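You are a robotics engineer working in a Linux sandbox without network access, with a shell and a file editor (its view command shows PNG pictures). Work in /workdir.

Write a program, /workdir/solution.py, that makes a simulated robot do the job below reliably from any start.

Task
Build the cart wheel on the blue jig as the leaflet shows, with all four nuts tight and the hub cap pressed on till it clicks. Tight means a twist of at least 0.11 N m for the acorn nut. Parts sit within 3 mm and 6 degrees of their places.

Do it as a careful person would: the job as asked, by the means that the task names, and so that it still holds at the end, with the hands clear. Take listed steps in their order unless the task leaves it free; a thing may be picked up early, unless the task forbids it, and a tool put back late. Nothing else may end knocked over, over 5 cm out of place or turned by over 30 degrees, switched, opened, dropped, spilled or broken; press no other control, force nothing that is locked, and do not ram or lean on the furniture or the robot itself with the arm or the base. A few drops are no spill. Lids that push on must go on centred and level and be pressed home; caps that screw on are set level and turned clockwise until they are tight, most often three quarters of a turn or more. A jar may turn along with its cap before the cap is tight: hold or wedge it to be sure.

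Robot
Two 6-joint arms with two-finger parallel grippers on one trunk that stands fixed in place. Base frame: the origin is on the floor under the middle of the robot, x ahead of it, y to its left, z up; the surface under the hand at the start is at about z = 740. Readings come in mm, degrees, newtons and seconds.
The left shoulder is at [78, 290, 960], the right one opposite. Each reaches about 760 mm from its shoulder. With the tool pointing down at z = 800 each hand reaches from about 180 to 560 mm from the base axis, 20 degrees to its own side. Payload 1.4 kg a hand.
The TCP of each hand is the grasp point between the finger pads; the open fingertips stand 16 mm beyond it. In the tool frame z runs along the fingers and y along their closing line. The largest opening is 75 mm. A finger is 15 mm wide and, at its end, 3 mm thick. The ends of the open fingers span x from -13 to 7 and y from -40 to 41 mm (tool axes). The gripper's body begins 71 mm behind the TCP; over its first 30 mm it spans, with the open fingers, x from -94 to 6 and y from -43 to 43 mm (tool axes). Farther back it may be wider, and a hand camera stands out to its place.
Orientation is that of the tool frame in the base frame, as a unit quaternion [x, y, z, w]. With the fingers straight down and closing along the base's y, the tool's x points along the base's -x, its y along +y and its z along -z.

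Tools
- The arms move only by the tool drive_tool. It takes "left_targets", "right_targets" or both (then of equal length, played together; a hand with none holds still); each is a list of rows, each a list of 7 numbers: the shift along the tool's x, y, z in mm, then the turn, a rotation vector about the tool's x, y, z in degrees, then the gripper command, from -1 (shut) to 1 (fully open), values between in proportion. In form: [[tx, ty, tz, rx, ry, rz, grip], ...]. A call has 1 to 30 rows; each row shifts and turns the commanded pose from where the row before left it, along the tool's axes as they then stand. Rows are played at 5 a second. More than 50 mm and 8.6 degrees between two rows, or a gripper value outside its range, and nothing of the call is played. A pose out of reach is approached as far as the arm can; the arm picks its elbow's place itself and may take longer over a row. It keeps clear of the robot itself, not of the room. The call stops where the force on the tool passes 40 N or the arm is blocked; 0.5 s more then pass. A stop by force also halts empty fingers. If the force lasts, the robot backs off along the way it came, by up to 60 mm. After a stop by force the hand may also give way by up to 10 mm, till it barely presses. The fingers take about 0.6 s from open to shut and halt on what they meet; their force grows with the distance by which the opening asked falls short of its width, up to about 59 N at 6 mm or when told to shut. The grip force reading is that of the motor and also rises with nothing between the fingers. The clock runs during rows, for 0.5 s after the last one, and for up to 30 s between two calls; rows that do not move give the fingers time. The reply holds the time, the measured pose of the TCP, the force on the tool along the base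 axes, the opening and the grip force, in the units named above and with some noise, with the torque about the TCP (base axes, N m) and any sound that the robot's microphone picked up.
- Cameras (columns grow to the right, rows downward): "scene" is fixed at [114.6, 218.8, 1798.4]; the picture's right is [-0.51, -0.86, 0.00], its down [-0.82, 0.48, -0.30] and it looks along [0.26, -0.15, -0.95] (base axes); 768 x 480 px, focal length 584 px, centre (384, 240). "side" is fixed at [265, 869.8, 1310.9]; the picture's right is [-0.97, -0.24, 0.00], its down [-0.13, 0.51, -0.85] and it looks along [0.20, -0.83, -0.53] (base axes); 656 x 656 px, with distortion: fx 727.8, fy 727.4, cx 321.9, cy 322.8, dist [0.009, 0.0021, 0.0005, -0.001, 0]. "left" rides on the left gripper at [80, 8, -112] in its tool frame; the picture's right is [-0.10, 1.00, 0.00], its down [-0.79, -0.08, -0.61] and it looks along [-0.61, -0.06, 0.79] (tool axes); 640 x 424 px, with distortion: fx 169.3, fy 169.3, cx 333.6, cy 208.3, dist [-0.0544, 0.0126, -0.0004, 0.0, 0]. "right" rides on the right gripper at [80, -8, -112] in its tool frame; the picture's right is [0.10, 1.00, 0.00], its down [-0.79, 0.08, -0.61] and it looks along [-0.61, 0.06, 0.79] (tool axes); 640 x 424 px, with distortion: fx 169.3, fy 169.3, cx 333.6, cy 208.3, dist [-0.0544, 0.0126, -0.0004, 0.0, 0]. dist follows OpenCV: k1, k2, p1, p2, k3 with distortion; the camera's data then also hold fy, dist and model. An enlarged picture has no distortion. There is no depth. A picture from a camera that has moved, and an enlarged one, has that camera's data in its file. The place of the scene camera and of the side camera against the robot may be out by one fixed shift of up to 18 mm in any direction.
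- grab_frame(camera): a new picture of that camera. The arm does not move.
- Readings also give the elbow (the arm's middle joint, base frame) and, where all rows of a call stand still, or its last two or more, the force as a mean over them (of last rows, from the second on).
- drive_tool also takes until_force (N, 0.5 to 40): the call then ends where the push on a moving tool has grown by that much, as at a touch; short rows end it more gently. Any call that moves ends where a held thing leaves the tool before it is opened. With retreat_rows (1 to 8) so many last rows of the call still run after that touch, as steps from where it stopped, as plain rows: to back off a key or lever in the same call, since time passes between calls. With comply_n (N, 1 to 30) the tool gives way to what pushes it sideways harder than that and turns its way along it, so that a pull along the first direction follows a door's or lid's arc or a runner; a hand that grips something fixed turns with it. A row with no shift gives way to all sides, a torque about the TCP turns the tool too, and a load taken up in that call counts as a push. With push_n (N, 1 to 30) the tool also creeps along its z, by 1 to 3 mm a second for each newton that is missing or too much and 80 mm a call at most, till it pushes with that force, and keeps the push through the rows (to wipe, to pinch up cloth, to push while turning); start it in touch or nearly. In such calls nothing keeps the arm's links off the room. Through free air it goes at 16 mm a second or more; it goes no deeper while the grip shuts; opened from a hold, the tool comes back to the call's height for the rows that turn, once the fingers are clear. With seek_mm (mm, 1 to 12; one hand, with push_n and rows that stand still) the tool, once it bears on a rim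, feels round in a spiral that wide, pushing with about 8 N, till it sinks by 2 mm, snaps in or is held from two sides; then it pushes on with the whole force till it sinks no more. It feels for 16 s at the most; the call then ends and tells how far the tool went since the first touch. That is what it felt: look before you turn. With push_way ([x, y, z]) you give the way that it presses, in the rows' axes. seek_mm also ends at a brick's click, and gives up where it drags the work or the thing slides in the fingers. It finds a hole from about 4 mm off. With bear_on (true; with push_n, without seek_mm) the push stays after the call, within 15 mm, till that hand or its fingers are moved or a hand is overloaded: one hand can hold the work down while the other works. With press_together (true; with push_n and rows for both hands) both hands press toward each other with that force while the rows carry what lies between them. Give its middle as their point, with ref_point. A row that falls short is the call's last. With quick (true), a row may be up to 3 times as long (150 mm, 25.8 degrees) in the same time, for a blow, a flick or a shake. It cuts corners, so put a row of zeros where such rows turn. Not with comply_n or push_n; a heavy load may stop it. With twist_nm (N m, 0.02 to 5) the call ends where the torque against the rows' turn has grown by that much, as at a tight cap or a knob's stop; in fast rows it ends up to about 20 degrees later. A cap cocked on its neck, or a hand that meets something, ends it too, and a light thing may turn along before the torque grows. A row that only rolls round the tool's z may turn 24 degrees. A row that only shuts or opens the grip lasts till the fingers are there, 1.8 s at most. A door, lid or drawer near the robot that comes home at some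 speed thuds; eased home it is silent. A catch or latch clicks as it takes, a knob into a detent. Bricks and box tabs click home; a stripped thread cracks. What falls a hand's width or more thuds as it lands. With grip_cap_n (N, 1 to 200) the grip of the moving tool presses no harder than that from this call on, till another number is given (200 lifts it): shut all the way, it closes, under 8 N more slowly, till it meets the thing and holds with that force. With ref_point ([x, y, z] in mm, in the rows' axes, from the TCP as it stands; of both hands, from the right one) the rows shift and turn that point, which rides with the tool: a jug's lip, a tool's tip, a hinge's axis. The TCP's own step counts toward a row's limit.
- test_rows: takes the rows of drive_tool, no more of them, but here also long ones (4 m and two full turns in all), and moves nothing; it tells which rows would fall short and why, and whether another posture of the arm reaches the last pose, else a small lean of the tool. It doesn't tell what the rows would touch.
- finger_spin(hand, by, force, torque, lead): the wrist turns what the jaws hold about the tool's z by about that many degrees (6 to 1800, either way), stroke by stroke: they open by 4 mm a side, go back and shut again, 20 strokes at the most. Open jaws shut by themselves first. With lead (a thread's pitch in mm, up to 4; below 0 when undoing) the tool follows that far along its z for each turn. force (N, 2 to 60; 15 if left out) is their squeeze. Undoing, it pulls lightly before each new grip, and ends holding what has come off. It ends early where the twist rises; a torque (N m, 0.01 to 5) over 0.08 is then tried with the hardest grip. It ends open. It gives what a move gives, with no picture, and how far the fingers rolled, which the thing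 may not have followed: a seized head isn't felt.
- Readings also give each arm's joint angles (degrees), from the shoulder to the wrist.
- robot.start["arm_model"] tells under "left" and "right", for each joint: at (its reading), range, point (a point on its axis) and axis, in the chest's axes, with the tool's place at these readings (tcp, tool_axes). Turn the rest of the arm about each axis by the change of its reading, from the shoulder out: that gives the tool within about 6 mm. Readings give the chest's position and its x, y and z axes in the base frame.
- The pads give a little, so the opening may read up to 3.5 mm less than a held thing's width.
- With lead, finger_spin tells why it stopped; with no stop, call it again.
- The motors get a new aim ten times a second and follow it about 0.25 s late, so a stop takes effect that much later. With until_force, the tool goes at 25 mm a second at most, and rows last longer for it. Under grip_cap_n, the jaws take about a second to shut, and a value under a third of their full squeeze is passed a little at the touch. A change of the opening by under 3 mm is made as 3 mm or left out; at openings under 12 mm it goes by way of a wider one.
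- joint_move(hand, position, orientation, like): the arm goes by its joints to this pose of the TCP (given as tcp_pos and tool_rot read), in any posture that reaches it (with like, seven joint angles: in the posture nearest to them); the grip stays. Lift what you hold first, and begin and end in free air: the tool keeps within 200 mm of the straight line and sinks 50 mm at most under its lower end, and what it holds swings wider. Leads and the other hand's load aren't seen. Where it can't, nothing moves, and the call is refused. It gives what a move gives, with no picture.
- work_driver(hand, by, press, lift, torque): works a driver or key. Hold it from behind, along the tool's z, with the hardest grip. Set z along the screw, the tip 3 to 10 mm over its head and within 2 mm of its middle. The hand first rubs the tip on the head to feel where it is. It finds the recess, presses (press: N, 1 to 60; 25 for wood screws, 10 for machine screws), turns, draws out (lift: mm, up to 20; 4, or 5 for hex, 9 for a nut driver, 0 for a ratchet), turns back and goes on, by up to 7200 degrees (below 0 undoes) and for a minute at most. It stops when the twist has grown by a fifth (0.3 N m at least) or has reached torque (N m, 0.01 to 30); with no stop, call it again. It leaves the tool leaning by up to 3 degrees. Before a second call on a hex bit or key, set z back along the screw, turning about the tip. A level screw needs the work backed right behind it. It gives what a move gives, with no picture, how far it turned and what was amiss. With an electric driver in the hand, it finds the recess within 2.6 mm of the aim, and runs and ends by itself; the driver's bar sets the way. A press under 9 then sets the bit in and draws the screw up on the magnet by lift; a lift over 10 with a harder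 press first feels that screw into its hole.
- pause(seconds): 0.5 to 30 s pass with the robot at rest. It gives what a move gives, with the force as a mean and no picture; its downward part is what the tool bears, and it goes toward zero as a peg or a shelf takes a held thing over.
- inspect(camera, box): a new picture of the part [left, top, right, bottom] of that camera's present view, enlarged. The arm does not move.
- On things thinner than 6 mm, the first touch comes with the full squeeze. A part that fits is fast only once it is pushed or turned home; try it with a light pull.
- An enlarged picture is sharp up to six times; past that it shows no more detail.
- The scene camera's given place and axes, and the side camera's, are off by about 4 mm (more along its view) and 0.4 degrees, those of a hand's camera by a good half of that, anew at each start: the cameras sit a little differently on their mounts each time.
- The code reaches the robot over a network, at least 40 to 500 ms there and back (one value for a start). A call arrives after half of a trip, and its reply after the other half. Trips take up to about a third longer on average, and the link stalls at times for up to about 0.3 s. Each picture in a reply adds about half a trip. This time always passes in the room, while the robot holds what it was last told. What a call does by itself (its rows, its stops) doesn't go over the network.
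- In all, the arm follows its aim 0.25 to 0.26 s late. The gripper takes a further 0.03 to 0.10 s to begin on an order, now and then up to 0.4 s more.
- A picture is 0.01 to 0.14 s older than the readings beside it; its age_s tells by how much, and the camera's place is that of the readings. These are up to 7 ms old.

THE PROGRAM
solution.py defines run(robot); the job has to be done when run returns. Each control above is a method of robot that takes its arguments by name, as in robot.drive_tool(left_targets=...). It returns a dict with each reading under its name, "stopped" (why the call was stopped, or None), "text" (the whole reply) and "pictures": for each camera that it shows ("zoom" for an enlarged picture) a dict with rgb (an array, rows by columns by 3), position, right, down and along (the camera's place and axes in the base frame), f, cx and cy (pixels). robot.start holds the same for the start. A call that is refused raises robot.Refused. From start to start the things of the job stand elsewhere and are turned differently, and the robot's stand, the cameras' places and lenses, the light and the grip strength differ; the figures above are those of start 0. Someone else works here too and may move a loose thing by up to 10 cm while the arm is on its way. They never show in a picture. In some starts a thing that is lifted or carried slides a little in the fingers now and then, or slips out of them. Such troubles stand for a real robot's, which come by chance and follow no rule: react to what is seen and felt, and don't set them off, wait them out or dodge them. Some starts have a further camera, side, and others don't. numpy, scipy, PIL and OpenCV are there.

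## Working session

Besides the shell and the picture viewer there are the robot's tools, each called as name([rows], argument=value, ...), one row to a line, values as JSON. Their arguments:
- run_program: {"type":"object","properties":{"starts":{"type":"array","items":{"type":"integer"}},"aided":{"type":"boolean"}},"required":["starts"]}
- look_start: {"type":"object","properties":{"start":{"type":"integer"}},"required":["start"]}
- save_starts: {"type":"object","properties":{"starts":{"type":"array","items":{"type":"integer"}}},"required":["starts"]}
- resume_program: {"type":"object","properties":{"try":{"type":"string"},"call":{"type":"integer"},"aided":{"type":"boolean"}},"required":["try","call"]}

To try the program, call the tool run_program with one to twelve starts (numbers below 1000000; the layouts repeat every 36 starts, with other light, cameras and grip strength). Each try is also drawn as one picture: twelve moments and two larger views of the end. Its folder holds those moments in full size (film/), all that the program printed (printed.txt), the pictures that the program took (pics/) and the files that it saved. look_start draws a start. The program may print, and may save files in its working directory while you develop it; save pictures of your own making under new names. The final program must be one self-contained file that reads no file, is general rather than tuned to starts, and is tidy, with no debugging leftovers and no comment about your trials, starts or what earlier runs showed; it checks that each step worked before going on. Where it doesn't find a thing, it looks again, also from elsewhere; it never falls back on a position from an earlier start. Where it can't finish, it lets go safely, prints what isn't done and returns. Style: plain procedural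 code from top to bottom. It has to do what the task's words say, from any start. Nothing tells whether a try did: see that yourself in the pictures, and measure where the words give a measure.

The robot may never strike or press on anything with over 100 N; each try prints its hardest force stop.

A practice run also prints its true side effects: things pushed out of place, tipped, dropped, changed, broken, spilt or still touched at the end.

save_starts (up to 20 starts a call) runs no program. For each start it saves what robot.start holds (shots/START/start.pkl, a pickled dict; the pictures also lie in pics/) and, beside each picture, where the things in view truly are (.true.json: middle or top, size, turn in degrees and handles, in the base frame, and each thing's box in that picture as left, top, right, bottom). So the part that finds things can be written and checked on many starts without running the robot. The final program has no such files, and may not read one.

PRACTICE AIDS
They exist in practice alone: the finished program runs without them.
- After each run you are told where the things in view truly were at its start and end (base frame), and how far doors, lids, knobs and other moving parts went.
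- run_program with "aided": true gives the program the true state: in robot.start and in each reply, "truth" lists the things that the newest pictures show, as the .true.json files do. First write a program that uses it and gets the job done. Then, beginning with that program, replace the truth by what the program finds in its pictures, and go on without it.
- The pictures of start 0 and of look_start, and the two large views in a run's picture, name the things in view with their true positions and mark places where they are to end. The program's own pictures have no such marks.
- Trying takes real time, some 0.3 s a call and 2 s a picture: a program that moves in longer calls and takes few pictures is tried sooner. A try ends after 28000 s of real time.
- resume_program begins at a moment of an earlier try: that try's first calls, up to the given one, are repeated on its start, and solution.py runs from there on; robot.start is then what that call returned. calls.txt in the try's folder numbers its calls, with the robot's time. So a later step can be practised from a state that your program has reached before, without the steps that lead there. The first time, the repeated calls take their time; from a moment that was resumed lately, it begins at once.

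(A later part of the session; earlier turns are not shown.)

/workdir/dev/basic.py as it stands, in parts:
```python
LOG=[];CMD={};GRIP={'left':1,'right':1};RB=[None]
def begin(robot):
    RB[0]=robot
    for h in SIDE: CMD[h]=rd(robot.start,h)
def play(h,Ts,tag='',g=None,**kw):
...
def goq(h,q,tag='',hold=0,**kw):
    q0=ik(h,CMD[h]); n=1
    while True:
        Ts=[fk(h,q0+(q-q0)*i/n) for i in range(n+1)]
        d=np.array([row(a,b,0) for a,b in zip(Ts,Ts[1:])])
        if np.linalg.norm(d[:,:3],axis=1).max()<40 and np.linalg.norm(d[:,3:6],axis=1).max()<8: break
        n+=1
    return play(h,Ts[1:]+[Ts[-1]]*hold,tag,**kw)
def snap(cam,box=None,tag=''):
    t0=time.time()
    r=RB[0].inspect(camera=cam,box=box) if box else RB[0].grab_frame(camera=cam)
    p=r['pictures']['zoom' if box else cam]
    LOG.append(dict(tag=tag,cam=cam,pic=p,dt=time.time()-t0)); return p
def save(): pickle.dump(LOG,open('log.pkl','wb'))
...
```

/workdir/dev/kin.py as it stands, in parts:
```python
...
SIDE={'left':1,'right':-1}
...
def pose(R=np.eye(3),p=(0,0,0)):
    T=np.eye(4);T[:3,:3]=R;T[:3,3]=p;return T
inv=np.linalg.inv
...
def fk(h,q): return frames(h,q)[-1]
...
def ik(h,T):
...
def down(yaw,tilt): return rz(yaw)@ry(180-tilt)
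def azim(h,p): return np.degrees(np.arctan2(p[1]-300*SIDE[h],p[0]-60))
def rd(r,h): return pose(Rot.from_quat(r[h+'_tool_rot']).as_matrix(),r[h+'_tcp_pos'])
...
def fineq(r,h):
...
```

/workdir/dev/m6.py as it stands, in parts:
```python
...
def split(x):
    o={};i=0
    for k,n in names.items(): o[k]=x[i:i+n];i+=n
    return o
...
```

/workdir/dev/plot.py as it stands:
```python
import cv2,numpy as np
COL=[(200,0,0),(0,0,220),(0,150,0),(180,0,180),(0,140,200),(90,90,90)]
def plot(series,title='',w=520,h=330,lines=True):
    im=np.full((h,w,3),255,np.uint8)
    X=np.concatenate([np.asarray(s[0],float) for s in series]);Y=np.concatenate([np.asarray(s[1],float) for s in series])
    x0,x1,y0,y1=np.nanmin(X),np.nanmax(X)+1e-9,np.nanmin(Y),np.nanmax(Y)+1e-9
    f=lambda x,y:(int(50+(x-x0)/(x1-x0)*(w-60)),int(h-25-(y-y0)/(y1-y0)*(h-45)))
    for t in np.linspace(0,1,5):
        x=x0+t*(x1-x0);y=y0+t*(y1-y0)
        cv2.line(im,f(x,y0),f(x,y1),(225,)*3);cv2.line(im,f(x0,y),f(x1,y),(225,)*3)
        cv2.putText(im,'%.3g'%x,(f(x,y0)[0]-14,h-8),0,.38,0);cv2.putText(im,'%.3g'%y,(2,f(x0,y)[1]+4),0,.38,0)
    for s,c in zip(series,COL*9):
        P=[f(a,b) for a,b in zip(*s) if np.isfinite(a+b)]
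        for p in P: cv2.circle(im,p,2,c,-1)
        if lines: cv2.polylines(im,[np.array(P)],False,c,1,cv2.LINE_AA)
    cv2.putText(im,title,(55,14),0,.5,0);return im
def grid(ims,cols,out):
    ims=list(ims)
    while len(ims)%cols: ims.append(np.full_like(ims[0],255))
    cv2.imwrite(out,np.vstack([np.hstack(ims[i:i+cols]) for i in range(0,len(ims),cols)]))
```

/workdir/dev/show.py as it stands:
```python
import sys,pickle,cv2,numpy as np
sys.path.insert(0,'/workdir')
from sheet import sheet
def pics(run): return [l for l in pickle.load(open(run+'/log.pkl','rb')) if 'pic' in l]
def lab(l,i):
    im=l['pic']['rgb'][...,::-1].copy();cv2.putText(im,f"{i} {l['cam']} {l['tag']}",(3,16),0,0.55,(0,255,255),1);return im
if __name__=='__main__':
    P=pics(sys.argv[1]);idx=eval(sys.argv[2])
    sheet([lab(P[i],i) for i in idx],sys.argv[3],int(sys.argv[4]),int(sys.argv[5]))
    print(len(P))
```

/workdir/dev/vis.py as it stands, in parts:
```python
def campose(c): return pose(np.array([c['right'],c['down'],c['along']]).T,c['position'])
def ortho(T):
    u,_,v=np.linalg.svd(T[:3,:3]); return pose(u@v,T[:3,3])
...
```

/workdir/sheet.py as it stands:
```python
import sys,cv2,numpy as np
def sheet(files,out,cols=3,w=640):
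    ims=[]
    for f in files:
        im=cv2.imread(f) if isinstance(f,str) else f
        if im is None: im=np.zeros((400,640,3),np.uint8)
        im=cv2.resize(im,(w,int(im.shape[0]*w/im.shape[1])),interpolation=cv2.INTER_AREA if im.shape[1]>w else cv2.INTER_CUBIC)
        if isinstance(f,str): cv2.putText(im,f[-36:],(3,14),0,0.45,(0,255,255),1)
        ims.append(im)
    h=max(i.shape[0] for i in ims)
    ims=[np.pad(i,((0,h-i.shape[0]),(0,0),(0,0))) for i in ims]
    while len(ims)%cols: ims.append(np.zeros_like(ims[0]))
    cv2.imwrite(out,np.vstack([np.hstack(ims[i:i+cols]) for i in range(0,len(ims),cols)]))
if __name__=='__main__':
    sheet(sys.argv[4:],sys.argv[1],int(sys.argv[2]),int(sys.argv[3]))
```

```bash
cd /workdir; cat > dev/e5.py <<'E'
def run(robot):
    import os
    print(os.getcwd(),os.path.exists('/workdir/dev/kin.py'))
    begin(robot)
    park=np.array([-55,0,110,55,90,0.])
    for h in SIDE: goq(h,park)
    for h in SIDE:
        s=SIDE[h]
        goq(h,ik(h,pose(down(0,10),(420,260*s,900))))
        for g in (1,0,-0.6,-1):
            r=play(h,[CMD[h]]*5,'grip',g=g); snap(h,[255,130,415,236],f'g{r[h+"_grip_width"]}')
        play(h,[CMD[h]]*5,'grip',g=1)
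    goq('right',park)
    h='left';p=np.array([500,60,860.]);q0=ik(h,pose(down(azim(h,p),25),p))
    r=goq(h,q0,'arrive',hold=2);rng=np.random.default_rng(0)
    d=np.array([.5,1.7,1.,1.,.85,.8])
    for k in range(200):
        q=fineq(r,h);mode=k%4
        sg=np.where(np.abs(q-q0)>2,-np.sign(q-q0),rng.choice([-1,1],6))
        a=rng.choice([-.2,0,.1,.2,.3,.45,.6,.9,1.4],6)*1.0
        e=sg*(d+a)
        if mode==0: Q=[q,q,q+e]
        if mode==1: Q=[q,q+sg*d*.8]+[q+sg*(d+a*i/5) for i in range(1,6)]
        if mode==2: Q=[q,q,q+e,q+sg*np.maximum(a,0)*.7]
        if mode==3: Q=[q,q,q+e,q+e,q+sg*np.maximum(a,0)]
        r=play(h,[fk(h,x) for x in Q],f'm{mode}');LOG[-1].update(q=q,sg=sg,a=a)
    LOG.append(dict(tag='start',start=robot.start))
    save()
E
cat dev/kin.py dev/basic.py dev/e5.py > solution.py
```

```text
(no output)
```

run_program(starts=[13,15,3])

```text
start 13: the program ran to its end; ended at 389 s after 224 calls; force stops 0; side effects: none; picture: runs/008_start13/film.png
truly, at the start (base frame, mm): red rim half middle [406.0, -217.0, 766.0], turned -90.0 degrees; white rim half middle [589.0, -148.0, 748.0], turned -69.0 degrees; ribbed cart tire middle [456.0, 272.0, 761.0], turned -81.0 degrees; flanged bearing middle [376.0, 445.0, 746.0], turned -65.0 degrees; flanged bearing middle [452.0, 458.0, 746.0], turned -5.0 degrees; brass spacer middle [515.0, 428.0, 754.0], turned -62.0 degrees; orange dust seal middle [342.0, -324.0, 744.0], turned -92.0 degrees; rim bolt middle [338.0, 89.0, 751.0], turned -121.0 degrees; yellow zinc washer middle [629.0, 195.0, 758.0], turned -81.0 degrees; rim bolt middle [374.0, 124.0, 751.0], turned -89.0 degrees; yellow zinc washer middle [636.0, 154.0, 758.0], turned -81.0 degrees; rim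 bolt middle [373.0, -34.0, 751.0], turned -82.0 degrees; yellow zinc washer middle [642.0, 112.0, 758.0], turned -81.0 degrees; rim bolt middle [399.0, 19.0, 751.0], turned -59.0 degrees; yellow zinc washer middle [649.0, 71.0, 758.0], turned -81.0 degrees; acorn nut middle [462.0, -313.0, 751.0], turned -14.0 degrees
truly, at the end (base frame, mm): red rim half middle [406.0, -217.0, 766.0], turned -90.0 degrees; white rim half middle [589.0, -148.0, 748.0], turned -69.0 degrees; ribbed cart tire middle [456.0, 272.0, 761.0], turned -81.0 degrees; flanged bearing middle [376.0, 445.0, 746.0], turned -65.0 degrees; flanged bearing middle [452.0, 458.0, 746.0], turned -5.0 degrees; brass spacer middle [515.0, 428.0, 754.0], turned -62.0 degrees; orange dust seal middle [342.0, -324.0, 744.0], turned -92.0 degrees; rim bolt middle [338.0, 89.0, 751.0], turned -121.0 degrees; yellow zinc washer middle [629.0, 195.0, 758.0], turned -81.0 degrees; rim bolt middle [374.0, 124.0, 751.0], turned -89.0 degrees; yellow zinc washer middle [636.0, 154.0, 758.0], turned -81.0 degrees; rim bolt middle [373.0, -34.0, 751.0], turned -82.0 degrees; yellow zinc washer middle [642.0, 112.0, 758.0], turned -81.0 degrees; rim bolt middle [399.0, 19.0, 751.0], turned -59.0 degrees; yellow zinc washer middle [649.0, 71.0, 758.0], turned -81.0 degrees; acorn nut middle [462.0, -313.0, 751.0], turned -14.0 degrees
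/workdir/runs/008_start13 True

start 15: the program ran to its end; ended at 339 s after 224 calls; force stops 0; side effects: none; picture: runs/008_start15/film.png
truly, at the start (base frame, mm): red rim half middle [408.0, -181.0, 766.0], turned -70.0 degrees; white rim half middle [661.0, -196.0, 748.0], turned -93.0 degrees; ribbed cart tire middle [466.0, 255.0, 761.0], turned -95.0 degrees; flanged bearing middle [373.0, 459.0, 746.0], turned -114.0 degrees; flanged bearing middle [427.0, 455.0, 746.0], turned 0.0 degrees; brass spacer middle [543.0, 421.0, 754.0], turned -116.0 degrees; orange dust seal middle [338.0, -341.0, 744.0], turned -83.0 degrees; rim bolt middle [415.0, -16.0, 751.0], turned -53.0 degrees; yellow zinc washer middle [623.0, 275.0, 758.0], turned -90.0 degrees; rim bolt middle [322.0, -43.0, 751.0], turned -63.0 degrees; yellow zinc washer middle [623.0, 233.0, 758.0], turned -90.0 degrees; rim bolt middle [358.0, -22.0, 751.0], turned -112.0 degrees; yellow zinc washer middle [623.0, 191.0, 758.0], turned -90.0 degrees; rim bolt middle [384.0, 36.0, 751.0], turned -85.0 degrees; yellow zinc washer middle [623.0, 149.0, 758.0], turned -90.0 degrees; acorn nut middle [450.0, -334.0, 751.0], turned 6.0 degrees
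truly, at the end (base frame, mm): red rim half middle [408.0, -181.0, 766.0], turned -70.0 degrees; white rim half middle [661.0, -196.0, 748.0], turned -93.0 degrees; ribbed cart tire middle [466.0, 255.0, 761.0], turned -95.0 degrees; flanged bearing middle [373.0, 459.0, 746.0], turned -114.0 degrees; flanged bearing middle [427.0, 455.0, 746.0], turned 0.0 degrees; brass spacer middle [543.0, 421.0, 754.0], turned -116.0 degrees; orange dust seal middle [338.0, -341.0, 744.0], turned -83.0 degrees; rim bolt middle [415.0, -16.0, 751.0], turned -53.0 degrees; yellow zinc washer middle [623.0, 275.0, 758.0], turned -90.0 degrees; rim bolt middle [322.0, -43.0, 751.0], turned -63.0 degrees; yellow zinc washer middle [623.0, 233.0, 758.0], turned -90.0 degrees; rim bolt middle [358.0, -22.0, 751.0], turned -112.0 degrees; yellow zinc washer middle [623.0, 191.0, 758.0], turned -90.0 degrees; rim bolt middle [384.0, 36.0, 751.0], turned -85.0 degrees; yellow zinc washer middle [623.0, 149.0, 758.0], turned -90.0 degrees; acorn nut middle [450.0, -334.0, 751.0], turned 6.0 degrees
/workdir/runs/008_start15 True

start 3: the program ran to its end; ended at 410 s after 224 calls; force stops 0; side effects: none; picture: runs/008_start3/film.png
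truly, at the start (base frame, mm): red rim half middle [383.0, -173.0, 766.0], turned -85.0 degrees; white rim half middle [598.0, -157.0, 748.0], turned -76.0 degrees; ribbed cart tire middle [417.0, 300.0, 761.0], turned -87.0 degrees; flanged bearing middle [337.0, 469.0, 746.0], turned -110.0 degrees; flanged bearing middle [482.0, 442.0, 746.0], turned 9.0 degrees; brass spacer middle [591.0, 460.0, 754.0], turned -108.0 degrees; orange dust seal middle [371.0, -324.0, 744.0], turned -114.0 degrees; rim bolt middle [322.0, 89.0, 751.0], turned -116.0 degrees; yellow zinc washer middle [668.0, 258.0, 758.0], turned -96.0 degrees; rim bolt middle [417.0, 106.0, 751.0], turned -110.0 degrees; yellow zinc washer middle [663.0, 216.0, 758.0], turned -96.0 degrees; rim bolt middle [401.0, 33.0, 751.0], turned -60.0 degrees; yellow zinc washer middle [658.0, 174.0, 758.0], turned -96.0 degrees; rim bolt middle [350.0, -7.0, 751.0], turned -71.0 degrees; yellow zinc washer middle [654.0, 133.0, 758.0], turned -96.0 degrees; acorn nut middle [530.0, -269.0, 751.0], turned 32.0 degrees
truly, at the end (base frame, mm): red rim half middle [383.0, -173.0, 766.0], turned -85.0 degrees; white rim half middle [598.0, -157.0, 748.0], turned -76.0 degrees; ribbed cart tire middle [417.0, 300.0, 761.0], turned -87.0 degrees; flanged bearing middle [337.0, 469.0, 746.0], turned -110.0 degrees; flanged bearing middle [482.0, 442.0, 746.0], turned 9.0 degrees; brass spacer middle [591.0, 460.0, 754.0], turned -108.0 degrees; orange dust seal middle [371.0, -324.0, 744.0], turned -114.0 degrees; rim bolt middle [322.0, 89.0, 751.0], turned -116.0 degrees; yellow zinc washer middle [668.0, 258.0, 758.0], turned -96.0 degrees; rim bolt middle [417.0, 106.0, 751.0], turned -110.0 degrees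; yellow zinc washer middle [663.0, 216.0, 758.0], turned -96.0 degrees; rim bolt middle [401.0, 33.0, 751.0], turned -60.0 degrees; yellow zinc washer middle [658.0, 174.0, 758.0], turned -96.0 degrees; rim bolt middle [350.0, -7.0, 751.0], turned -71.0 degrees; yellow zinc washer middle [654.0, 133.0, 758.0], turned -96.0 degrees; acorn nut middle [530.0, -269.0, 751.0], turned 32.0 degrees
/workdir/runs/008_start3 True
```

```bash
cd /workdir; cat > dev/m7.py <<'E'
exec(open('dev/kin.py').read());exec(open('dev/plot.py').read())
ims=[]
for s in (13,15,3):
    L=pickle.load(open(f'runs/008_start{s}/log.pkl','rb'))
    for j in range(5):
        S=[]
        for m in range(4):
            A=[l for l in L if l['tag']==f'm{m}']
            a=np.array([l['a'][j] for l in A]);mv=np.array([(fineq(l['r'],'left')-l['q'])[j]*l['sg'][j] for l in A])
            S.append((a+m*.022,mv))
        ims.append(plot(S,f's{s} j{j}',w=380,h=360,lines=False))
grid(ims,5,'v/a.png')
E
python3 dev/m7.py; python3 dev/show.py runs/008_start13 "[0,1,2,3,4,7]" v/b.png 3 600
```

```text
8
```

View /workdir/v/a.png

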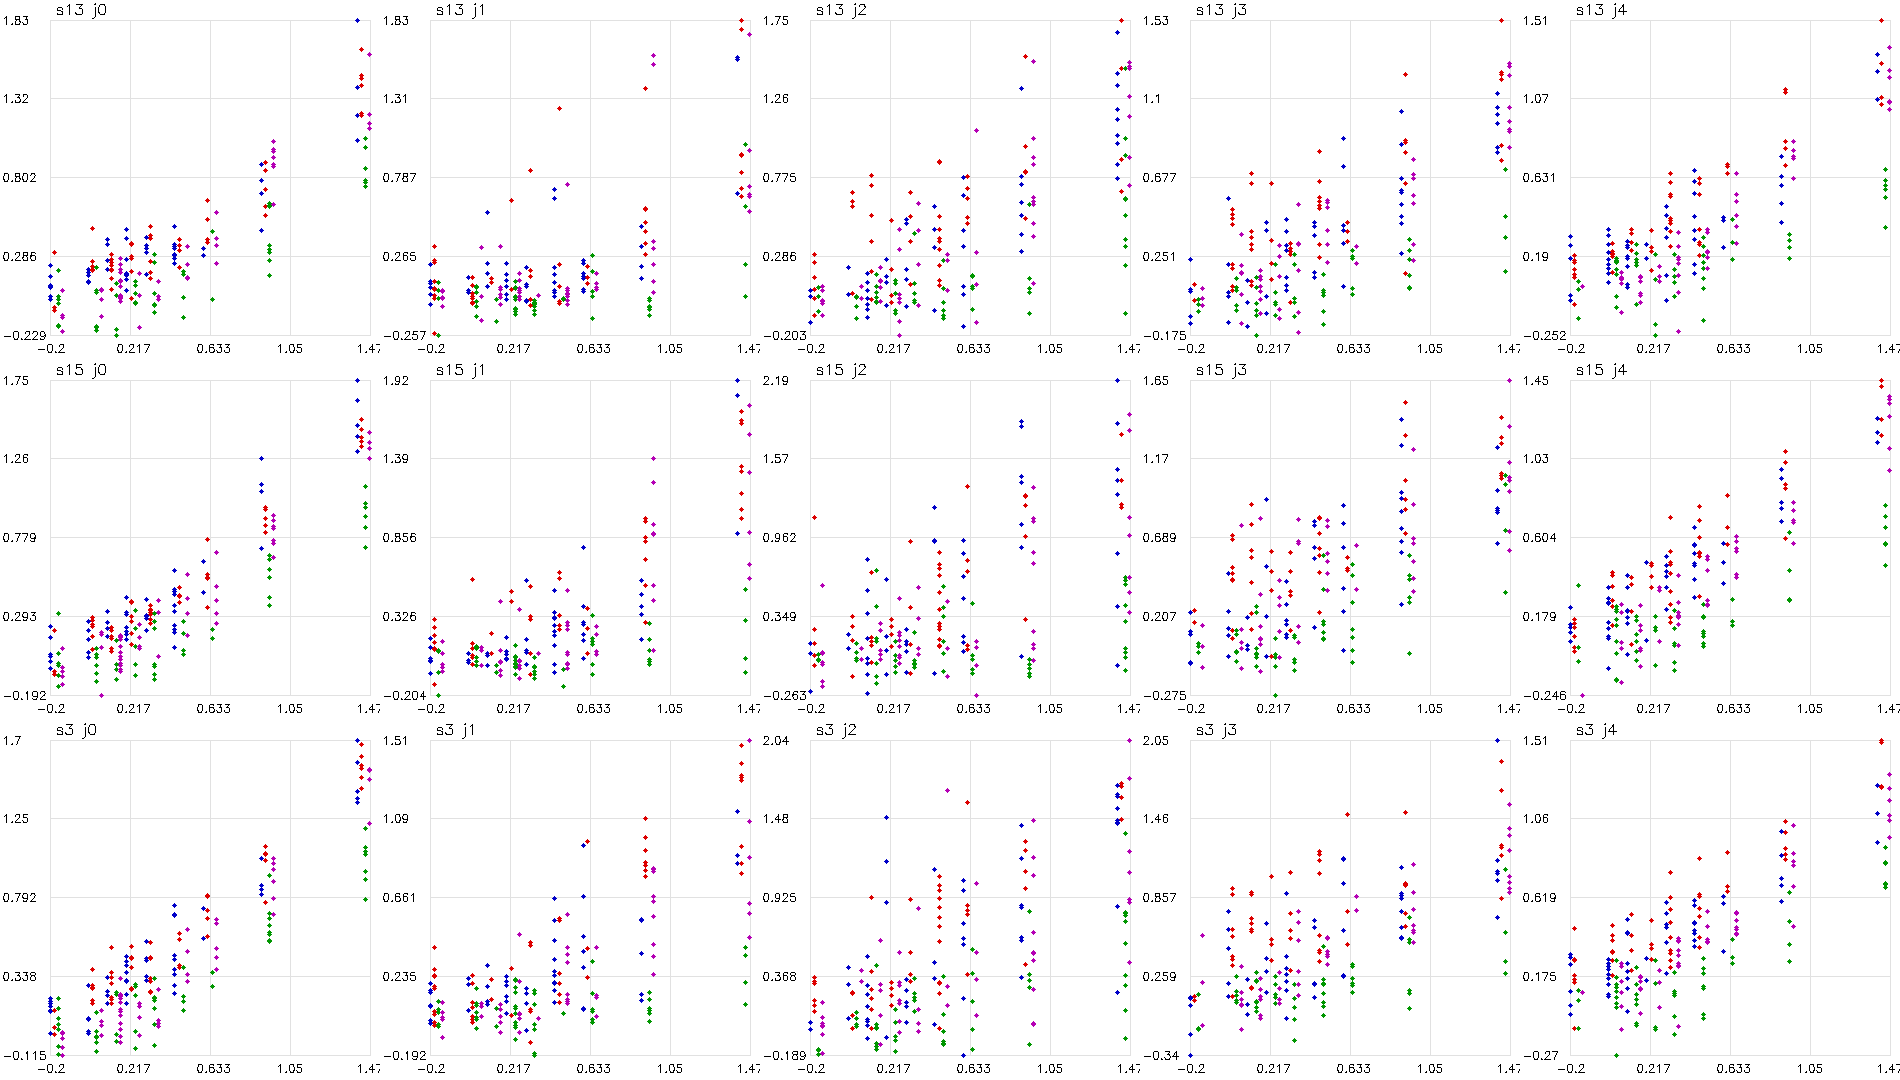

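View /workdir/v/b.png

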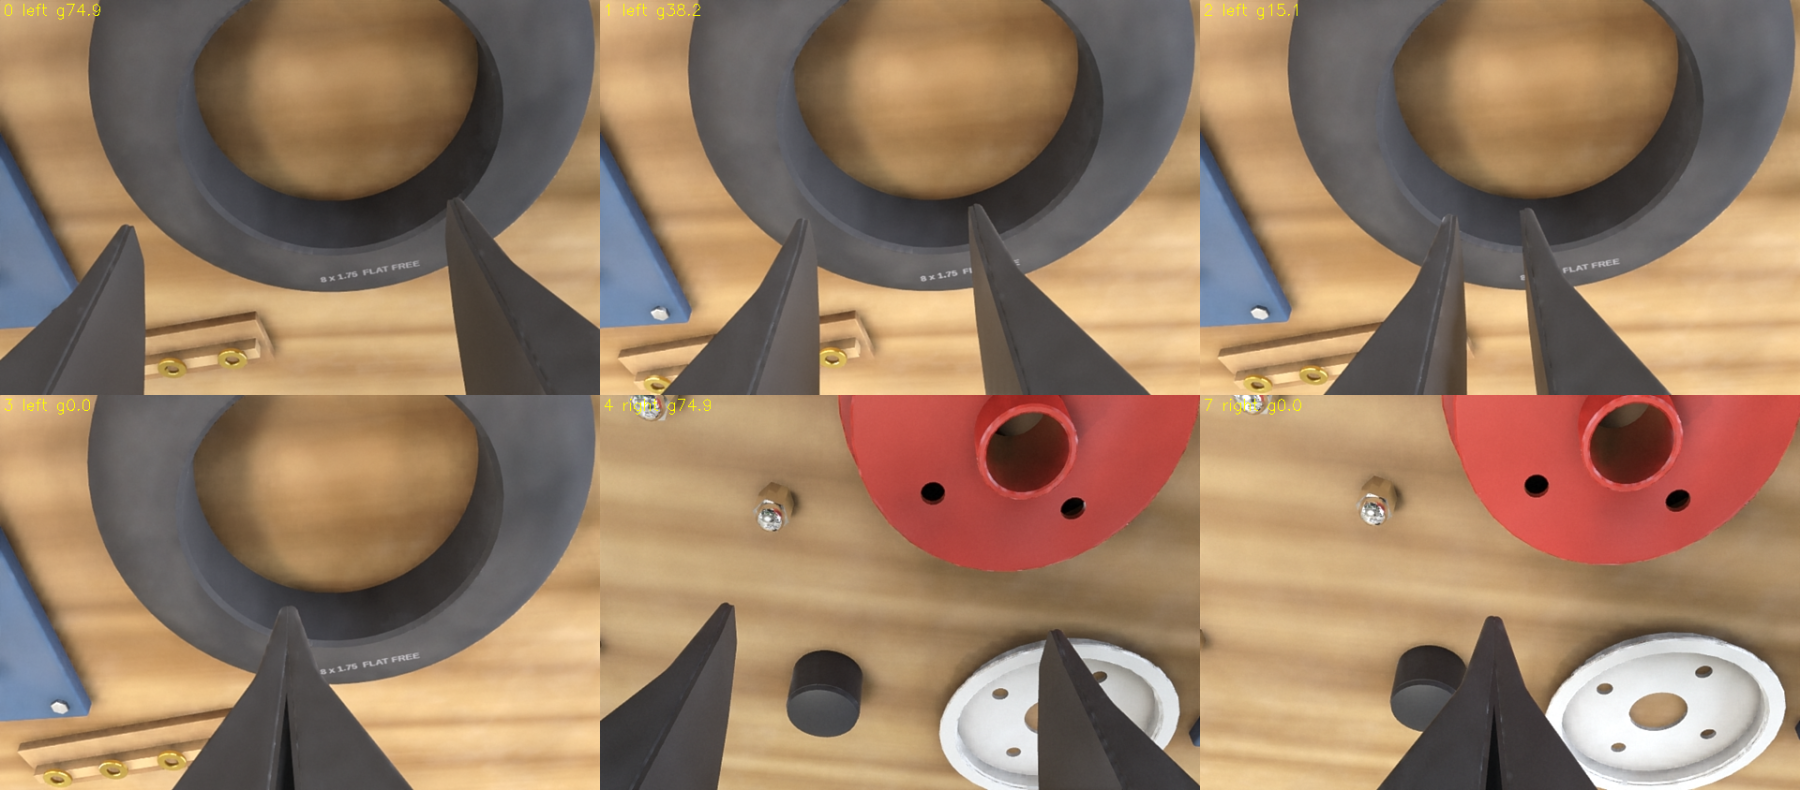

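```bash
cd /workdir; cat > dev/m8.py <<'E'
exec(open('dev/kin.py').read());exec(open('dev/vis.py').read());exec(open('dev/show.py').read().split('if __name')[0])
L=pickle.load(open('runs/008_start13/log.pkl','rb'));st=L[-1]['start'];P=[l for l in L if 'pic' in l]
M=inv(rd(st,'left'))@ortho(campose(st['pictures']['left']));c=P[0]['pic'];print(M)
def ray(u,v): return M[:3,:3]@[(u*640/600-c['cx'])/c['f'],(v*640/600-c['cy'])/c['f'],1]
for n,a,b in [('A',(131,226),(450,200)),('B',(144,264),(446,236)),('Ao',(122,227),(459,198)),('E',(75,297),(497,250))]:
    ra,rb=ray(*a),ray(*b)
    w=75 if n in 'AB' else 79 if n=='Ao' else 90
    t=np.linalg.lstsq(np.c_[-ra,rb],[0,w,0],rcond=None)[0];print(n,M[:3,3]+t[0]*ra,M[:3,3]+t[1]*rb)
for n,a,y in [('C',(145,395),-39),('C',(465,395),39),('D',(55,395),-39),('D',(552,395),39)]:
    r=ray(*a);print(n,M[:3,3]+r*(y-M[1,3])/r[1])
for a in [(0,372),(600,333)]:
    r=ray(*a);print('F',M[:3,3]+r*(-3-M[0,3])/r[0])
E
python3 dev/m8.py
```

```text
[[  -0.1    -0.79   -0.61   79.91]
 [   0.99   -0.08   -0.06    7.82]
 [  -0.     -0.61    0.79 -111.67]
 [   0.      0.      0.      1.  ]]
A [  6.38 -38.49  14.47] [ 5.98 36.51 14.24]
B [ -5.47 -38.55  15.55] [-4.94 36.45 15.91]
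Ao [  6.57 -40.53  14.04] [ 6.45 38.47 13.97]
E [  2.29 -47.49  -6.48] [ 4.41 42.44 -4.95]
C [-26.94 -39.    -8.78]
C [-39.74  39.    -4.28]
D [  8.24 -39.   -41.21]
D [  8.17  39.   -48.44]
F [ -3.   -60.12 -22.63]
F [ -3.    57.37 -24.16]
```

```bash
cd /workdir; ls -la . dev runs | head -100; cat dev/kin.py dev/basic.py
```

```text
.:
total 44
drwxr-xr-x  8 agent agent 4096 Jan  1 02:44 .
drwxr-xr-x 22 root  root  4096 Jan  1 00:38 ..
drwxr-xr-x  2 agent agent 4096 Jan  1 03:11 dev
drwxr-xr-x  2 agent agent 4096 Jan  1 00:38 pics
drwxr-xr-x 16 agent agent 4096 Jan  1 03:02 runs
-rw-r--r--  1 agent agent  780 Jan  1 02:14 sheet.py
drwxr-xr-x 22 agent agent 4096 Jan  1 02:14 shots
-rw-r--r--  1 agent agent 6473 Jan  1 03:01 solution.py
drwxr-xr-x  3 agent agent 4096 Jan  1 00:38 start0
drwxr-xr-x  2 agent agent 4096 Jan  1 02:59 v

dev:
total 17120
drwxr-xr-x 2 agent agent    4096 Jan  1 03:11 .
drwxr-xr-x 8 agent agent    4096 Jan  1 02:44 ..
-rw-r--r-- 1 agent agent    2359 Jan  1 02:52 basic.py
-rw-r--r-- 1 agent agent     618 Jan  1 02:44 e2.py
-rw-r--r-- 1 agent agent     730 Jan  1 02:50 e3.py
-rw-r--r-- 1 agent agent    1560 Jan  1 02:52 e4.py
-rw-r--r-- 1 agent agent    1198 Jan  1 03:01 e5.py
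-rw-r--r-- 1 agent agent    2916 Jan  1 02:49 kin.py
-rw-r--r-- 1 agent agent     320 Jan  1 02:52 m1.py
-rw-r--r-- 1 agent agent    1851 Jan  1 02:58 m2.py
-rw-r--r-- 1 agent agent     992 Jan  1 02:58 m3.py
-rw-r--r-- 1 agent agent    1082 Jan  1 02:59 m4.py
-rw-r--r-- 1 agent agent     600 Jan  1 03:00 m5.py
-rw-r--r-- 1 agent agent    2793 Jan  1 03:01 m6.py
-rw-r--r-- 1 agent agent     504 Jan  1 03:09 m7.py
-rw-r--r-- 1 agent agent     911 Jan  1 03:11 m8.py
-rw-r--r-- 1 agent agent    1182 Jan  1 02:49 plot.py
-rw-r--r-- 1 agent agent 4359682 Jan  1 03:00 poses1.pkl
-rw-r--r-- 1 agent agent 4359778 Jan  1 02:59 poses13.pkl
-rw-r--r-- 1 agent agent 4359797 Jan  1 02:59 poses15.pkl
-rw-r--r-- 1 agent agent 4359852 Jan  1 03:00 poses3.pkl
-rw-r--r-- 1 agent agent     486 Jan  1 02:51 show.py
-rw-r--r-- 1 agent agent    5128 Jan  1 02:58 vis.py

runs:
total 64
drwxr-xr-x 16 agent agent 4096 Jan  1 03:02 .
drwxr-xr-x  8 agent agent 4096 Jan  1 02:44 ..
drwxr-xr-x  3 agent agent 4096 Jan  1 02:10 001_start0
drwxr-xr-x  4 agent agent 4096 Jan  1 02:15 003_start1
drwxr-xr-x  4 agent agent 4096 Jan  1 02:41 004_start1
drwxr-xr-x  4 agent agent 4096 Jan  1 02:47 005_start1
drwxr-xr-x  4 agent agent 4096 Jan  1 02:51 006_start13
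drwxr-xr-x  4 agent agent 4096 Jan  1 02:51 006_start15
drwxr-xr-x  4 agent agent 4096 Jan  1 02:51 006_start6
drwxr-xr-x  4 agent agent 4096 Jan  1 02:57 007_start1
drwxr-xr-x  4 agent agent 4096 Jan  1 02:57 007_start13
drwxr-xr-x  4 agent agent 4096 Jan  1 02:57 007_start15
drwxr-xr-x  4 agent agent 4096 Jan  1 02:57 007_start3
drwxr-xr-x  4 agent agent 4096 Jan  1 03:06 008_start13
drwxr-xr-x  4 agent agent 4096 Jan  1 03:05 008_start15
drwxr-xr-x  4 agent agent 4096 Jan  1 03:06 008_start3
import cv2, numpy as np, json, pickle, time
from scipy.spatial.transform import Rotation as Rot
np.set_printoptions(precision=2,suppress=True,linewidth=200)
SIDE={'left':1,'right':-1}
def rx(a):
    c,s=np.cos(np.radians(a)),np.sin(np.radians(a)); return np.array([[1,0,0],[0,c,-s],[0,s,c]])
def ry(a):
    c,s=np.cos(np.radians(a)),np.sin(np.radians(a)); return np.array([[c,0,s],[0,1,0],[-s,0,c]])
def rz(a):
    c,s=np.cos(np.radians(a)),np.sin(np.radians(a)); return np.array([[c,-s,0],[s,c,0],[0,0,1]])
def pose(R=np.eye(3),p=(0,0,0)):
    T=np.eye(4);T[:3,:3]=R;T[:3,3]=p;return T
inv=np.linalg.inv
def frames(h,q):
    s=SIDE[h]
    steps=[pose(rz(-s*q[0]),(60,300*s,960)),pose(ry(q[1]),(20,0,0)),pose(ry(q[2]),(0,0,264)),pose(ry(q[3]),(-60,0,245)),
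           pose(rx(-s*(q[4]-90)),(0,0,74)),pose(rz(-s*q[5])),pose(p=(44,0,166.3))]
    out=[steps[0]]
    for t in steps[1:]: out.append(out[-1]@t)
    return out
def fk(h,q): return frames(h,q)[-1]
def jac(h,q):
    F=frames(h,q);s=SIDE[h];p=F[-1][:3,3]
    ax=[-s*F[0][:3,2],F[1][:3,1],F[2][:3,1],F[3][:3,1],-s*F[4][:3,0],-s*F[5][:3,2]]
    return np.array([[*np.cross(a,p-f[:3,3]),*a] for a,f in zip(ax,F)]).T
def ik(h,T):
    s=SIDE[h];R=T[:3,:3]
    W=T[:3,3]-R@[44,0,166.3]-[60,300*s,960]
    a=np.degrees(np.arctan2(W[1],W[0])); M=rz(-a)@R
    th=np.degrees(np.arctan2(M[0,2],M[2,2]))%360; u5=-np.degrees(np.arcsin(M[1,2]))
    N=rx(-u5)@ry(-th)@M; u6=np.degrees(np.arctan2(N[1,0],N[0,0]))
    r=np.hypot(W[0],W[1])-20-74*np.sin(np.radians(th)); z=W[2]-74*np.cos(np.radians(th))
    l1,l2=264,np.hypot(60,245); c=(r*r+z*z-l1*l1-l2*l2)/(2*l1*l2)
    if abs(c)>1: return None
    b=np.arccos(c); q2=np.degrees(np.arctan2(r,z)-np.arctan2(l2*np.sin(b),l1+l2*np.cos(b))); q3=np.degrees(b+np.arctan2(60,245))
    return np.array([-s*a,q2,q3,th-q2-q3,90-s*u5,-s*u6])
def down(yaw,tilt): return rz(yaw)@ry(180-tilt)
def azim(h,p): return np.degrees(np.arctan2(p[1]-300*SIDE[h],p[0]-60))
def rd(r,h): return pose(Rot.from_quat(r[h+'_tool_rot']).as_matrix(),r[h+'_tcp_pos'])
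def rq(r,h): return np.array(r[h+'_joint angles'])[[0,1,3,4,5,6]]
def row(A,B,g):
    D=inv(A)@B; return [*map(float,D[:3,3]),*map(float,Rot.from_matrix(D[:3,:3]).as_rotvec(degrees=True)),float(g)]
def between(A,B,n):
    w=Rot.from_matrix(A[:3,:3].T@B[:3,:3]).as_rotvec()
    return [pose(A[:3,:3]@Rot.from_rotvec(w*i/n).as_matrix(),A[:3,3]+(B[:3,3]-A[:3,3])*i/n) for i in range(1,n+1)]
def fineq(r,h):
    q=rq(r,h).copy();q0=q.copy();T=rd(r,h)
    for _ in range(2):
        F=frames(h,q);J=jac(h,q)*np.pi/180
        e=np.r_[(T[:3,3]-F[-1][:3,3])/0.04,Rot.from_matrix(T[:3,:3]@F[-1][:3,:3].T).as_rotvec()/0.0006,(np.array(r[h+'_elbow'])-F[2][:3,3])/0.04,(q0-q)/0.03]
        Je=np.zeros((3,6))
        for j in (0,1): Je[:,j]=np.cross(J[3:,j],F[2][:3,3]-F[j][:3,3])
        q+=np.linalg.lstsq(np.vstack([J[:3]/0.04,J[3:]/0.0006,Je/0.04,np.eye(6)/0.03]),e,rcond=None)[0]
    return q
LOG=[];CMD={};GRIP={'left':1,'right':1};RB=[None]
def begin(robot):
    RB[0]=robot
    for h in SIDE: CMD[h]=rd(robot.start,h)
def play(h,Ts,tag='',g=None,**kw):
    if g is not None: GRIP[h]=g
    rows=[];A=CMD[h]
    for T in Ts: rows.append(row(A,T,GRIP[h]));A=T
    t0=time.time()
    for i in range(0,len(rows),30): r=RB[0].drive_tool(**{h+'_targets':rows[i:i+30]},**kw)
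    CMD[h]=A
    LOG.append(dict(tag=tag,h=h,cmd=A,r={k:v for k,v in r.items() if k!='pictures'},dt=time.time()-t0))
    for l in r['text'].split('\n'):
        if not l.startswith(('time','left_','right_','chest','left joints','right joints')): print('   >>',tag,l)
    return r
def go(h,T,tag='',step=30,hold=0,**kw):
    d=row(CMD[h],T,0); n=int(max(1,np.ceil(np.linalg.norm(d[:3])/step),np.ceil(np.linalg.norm(d[3:6])/8)))
    return play(h,between(CMD[h],T,n)+[T]*hold,tag,**kw)
def goq(h,q,tag='',hold=0,**kw):
    q0=ik(h,CMD[h]); n=1
    while True:
        Ts=[fk(h,q0+(q-q0)*i/n) for i in range(n+1)]
        d=np.array([row(a,b,0) for a,b in zip(Ts,Ts[1:])])
        if np.linalg.norm(d[:,:3],axis=1).max()<40 and np.linalg.norm(d[:,3:6],axis=1).max()<8: break
        n+=1
    return play(h,Ts[1:]+[Ts[-1]]*hold,tag,**kw)
def snap(cam,box=None,tag=''):
    t0=time.time()
    r=RB[0].inspect(camera=cam,box=box) if box else RB[0].grab_frame(camera=cam)
    p=r['pictures']['zoom' if box else cam]
    LOG.append(dict(tag=tag,cam=cam,pic=p,dt=time.time()-t0)); return p
def save(): pickle.dump(LOG,open('log.pkl','wb'))
def project(c,P):
    d=np.asarray(P,float)-c['position'];z=d@c['along'];x=d@c['right']/z;y=d@c['down']/z
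    if 'dist' in c:
        k1,k2,p1,p2,k3=c['dist'];r2=x*x+y*y;g=1+r2*(k1+r2*(k2+r2*k3))
        x,y=x*g+2*p1*x*y+p2*(r2+2*x*x),y*g+p1*(r2+2*y*y)+2*p2*x*y
    return np.stack([x*c['f']+c['cx'],y*c.get('fy',c['f'])+c['cy']],-1)
def zoom(cam,c,P,k=6,tag=''):
    H,W=c['rgb'].shape[:2];u,v=project(c,P);w,h=W/k/2,H/k/2
    if not(0<u<W and 0<v<H): return None
    u=np.clip(u,w,W-w);v=np.clip(v,h,H-h)
    return snap(cam,[int(u-w),int(v-h),int(u+w),int(v+h)],tag)
LO=np.array([-140,-80,18,-84,6,-112.]);HI=np.array([165,112,170,84,174,112.])
def handcam(h,r):
    s=RB[0].start;c=dict(s['pictures'][h]);M=rd(r,h)@inv(rd(s,h))
    c['position']=M[:3,:3]@c['position']+M[:3,3]
    for k in('right','down','along'): c[k]=M[:3,:3]@c[k]
    return c
```

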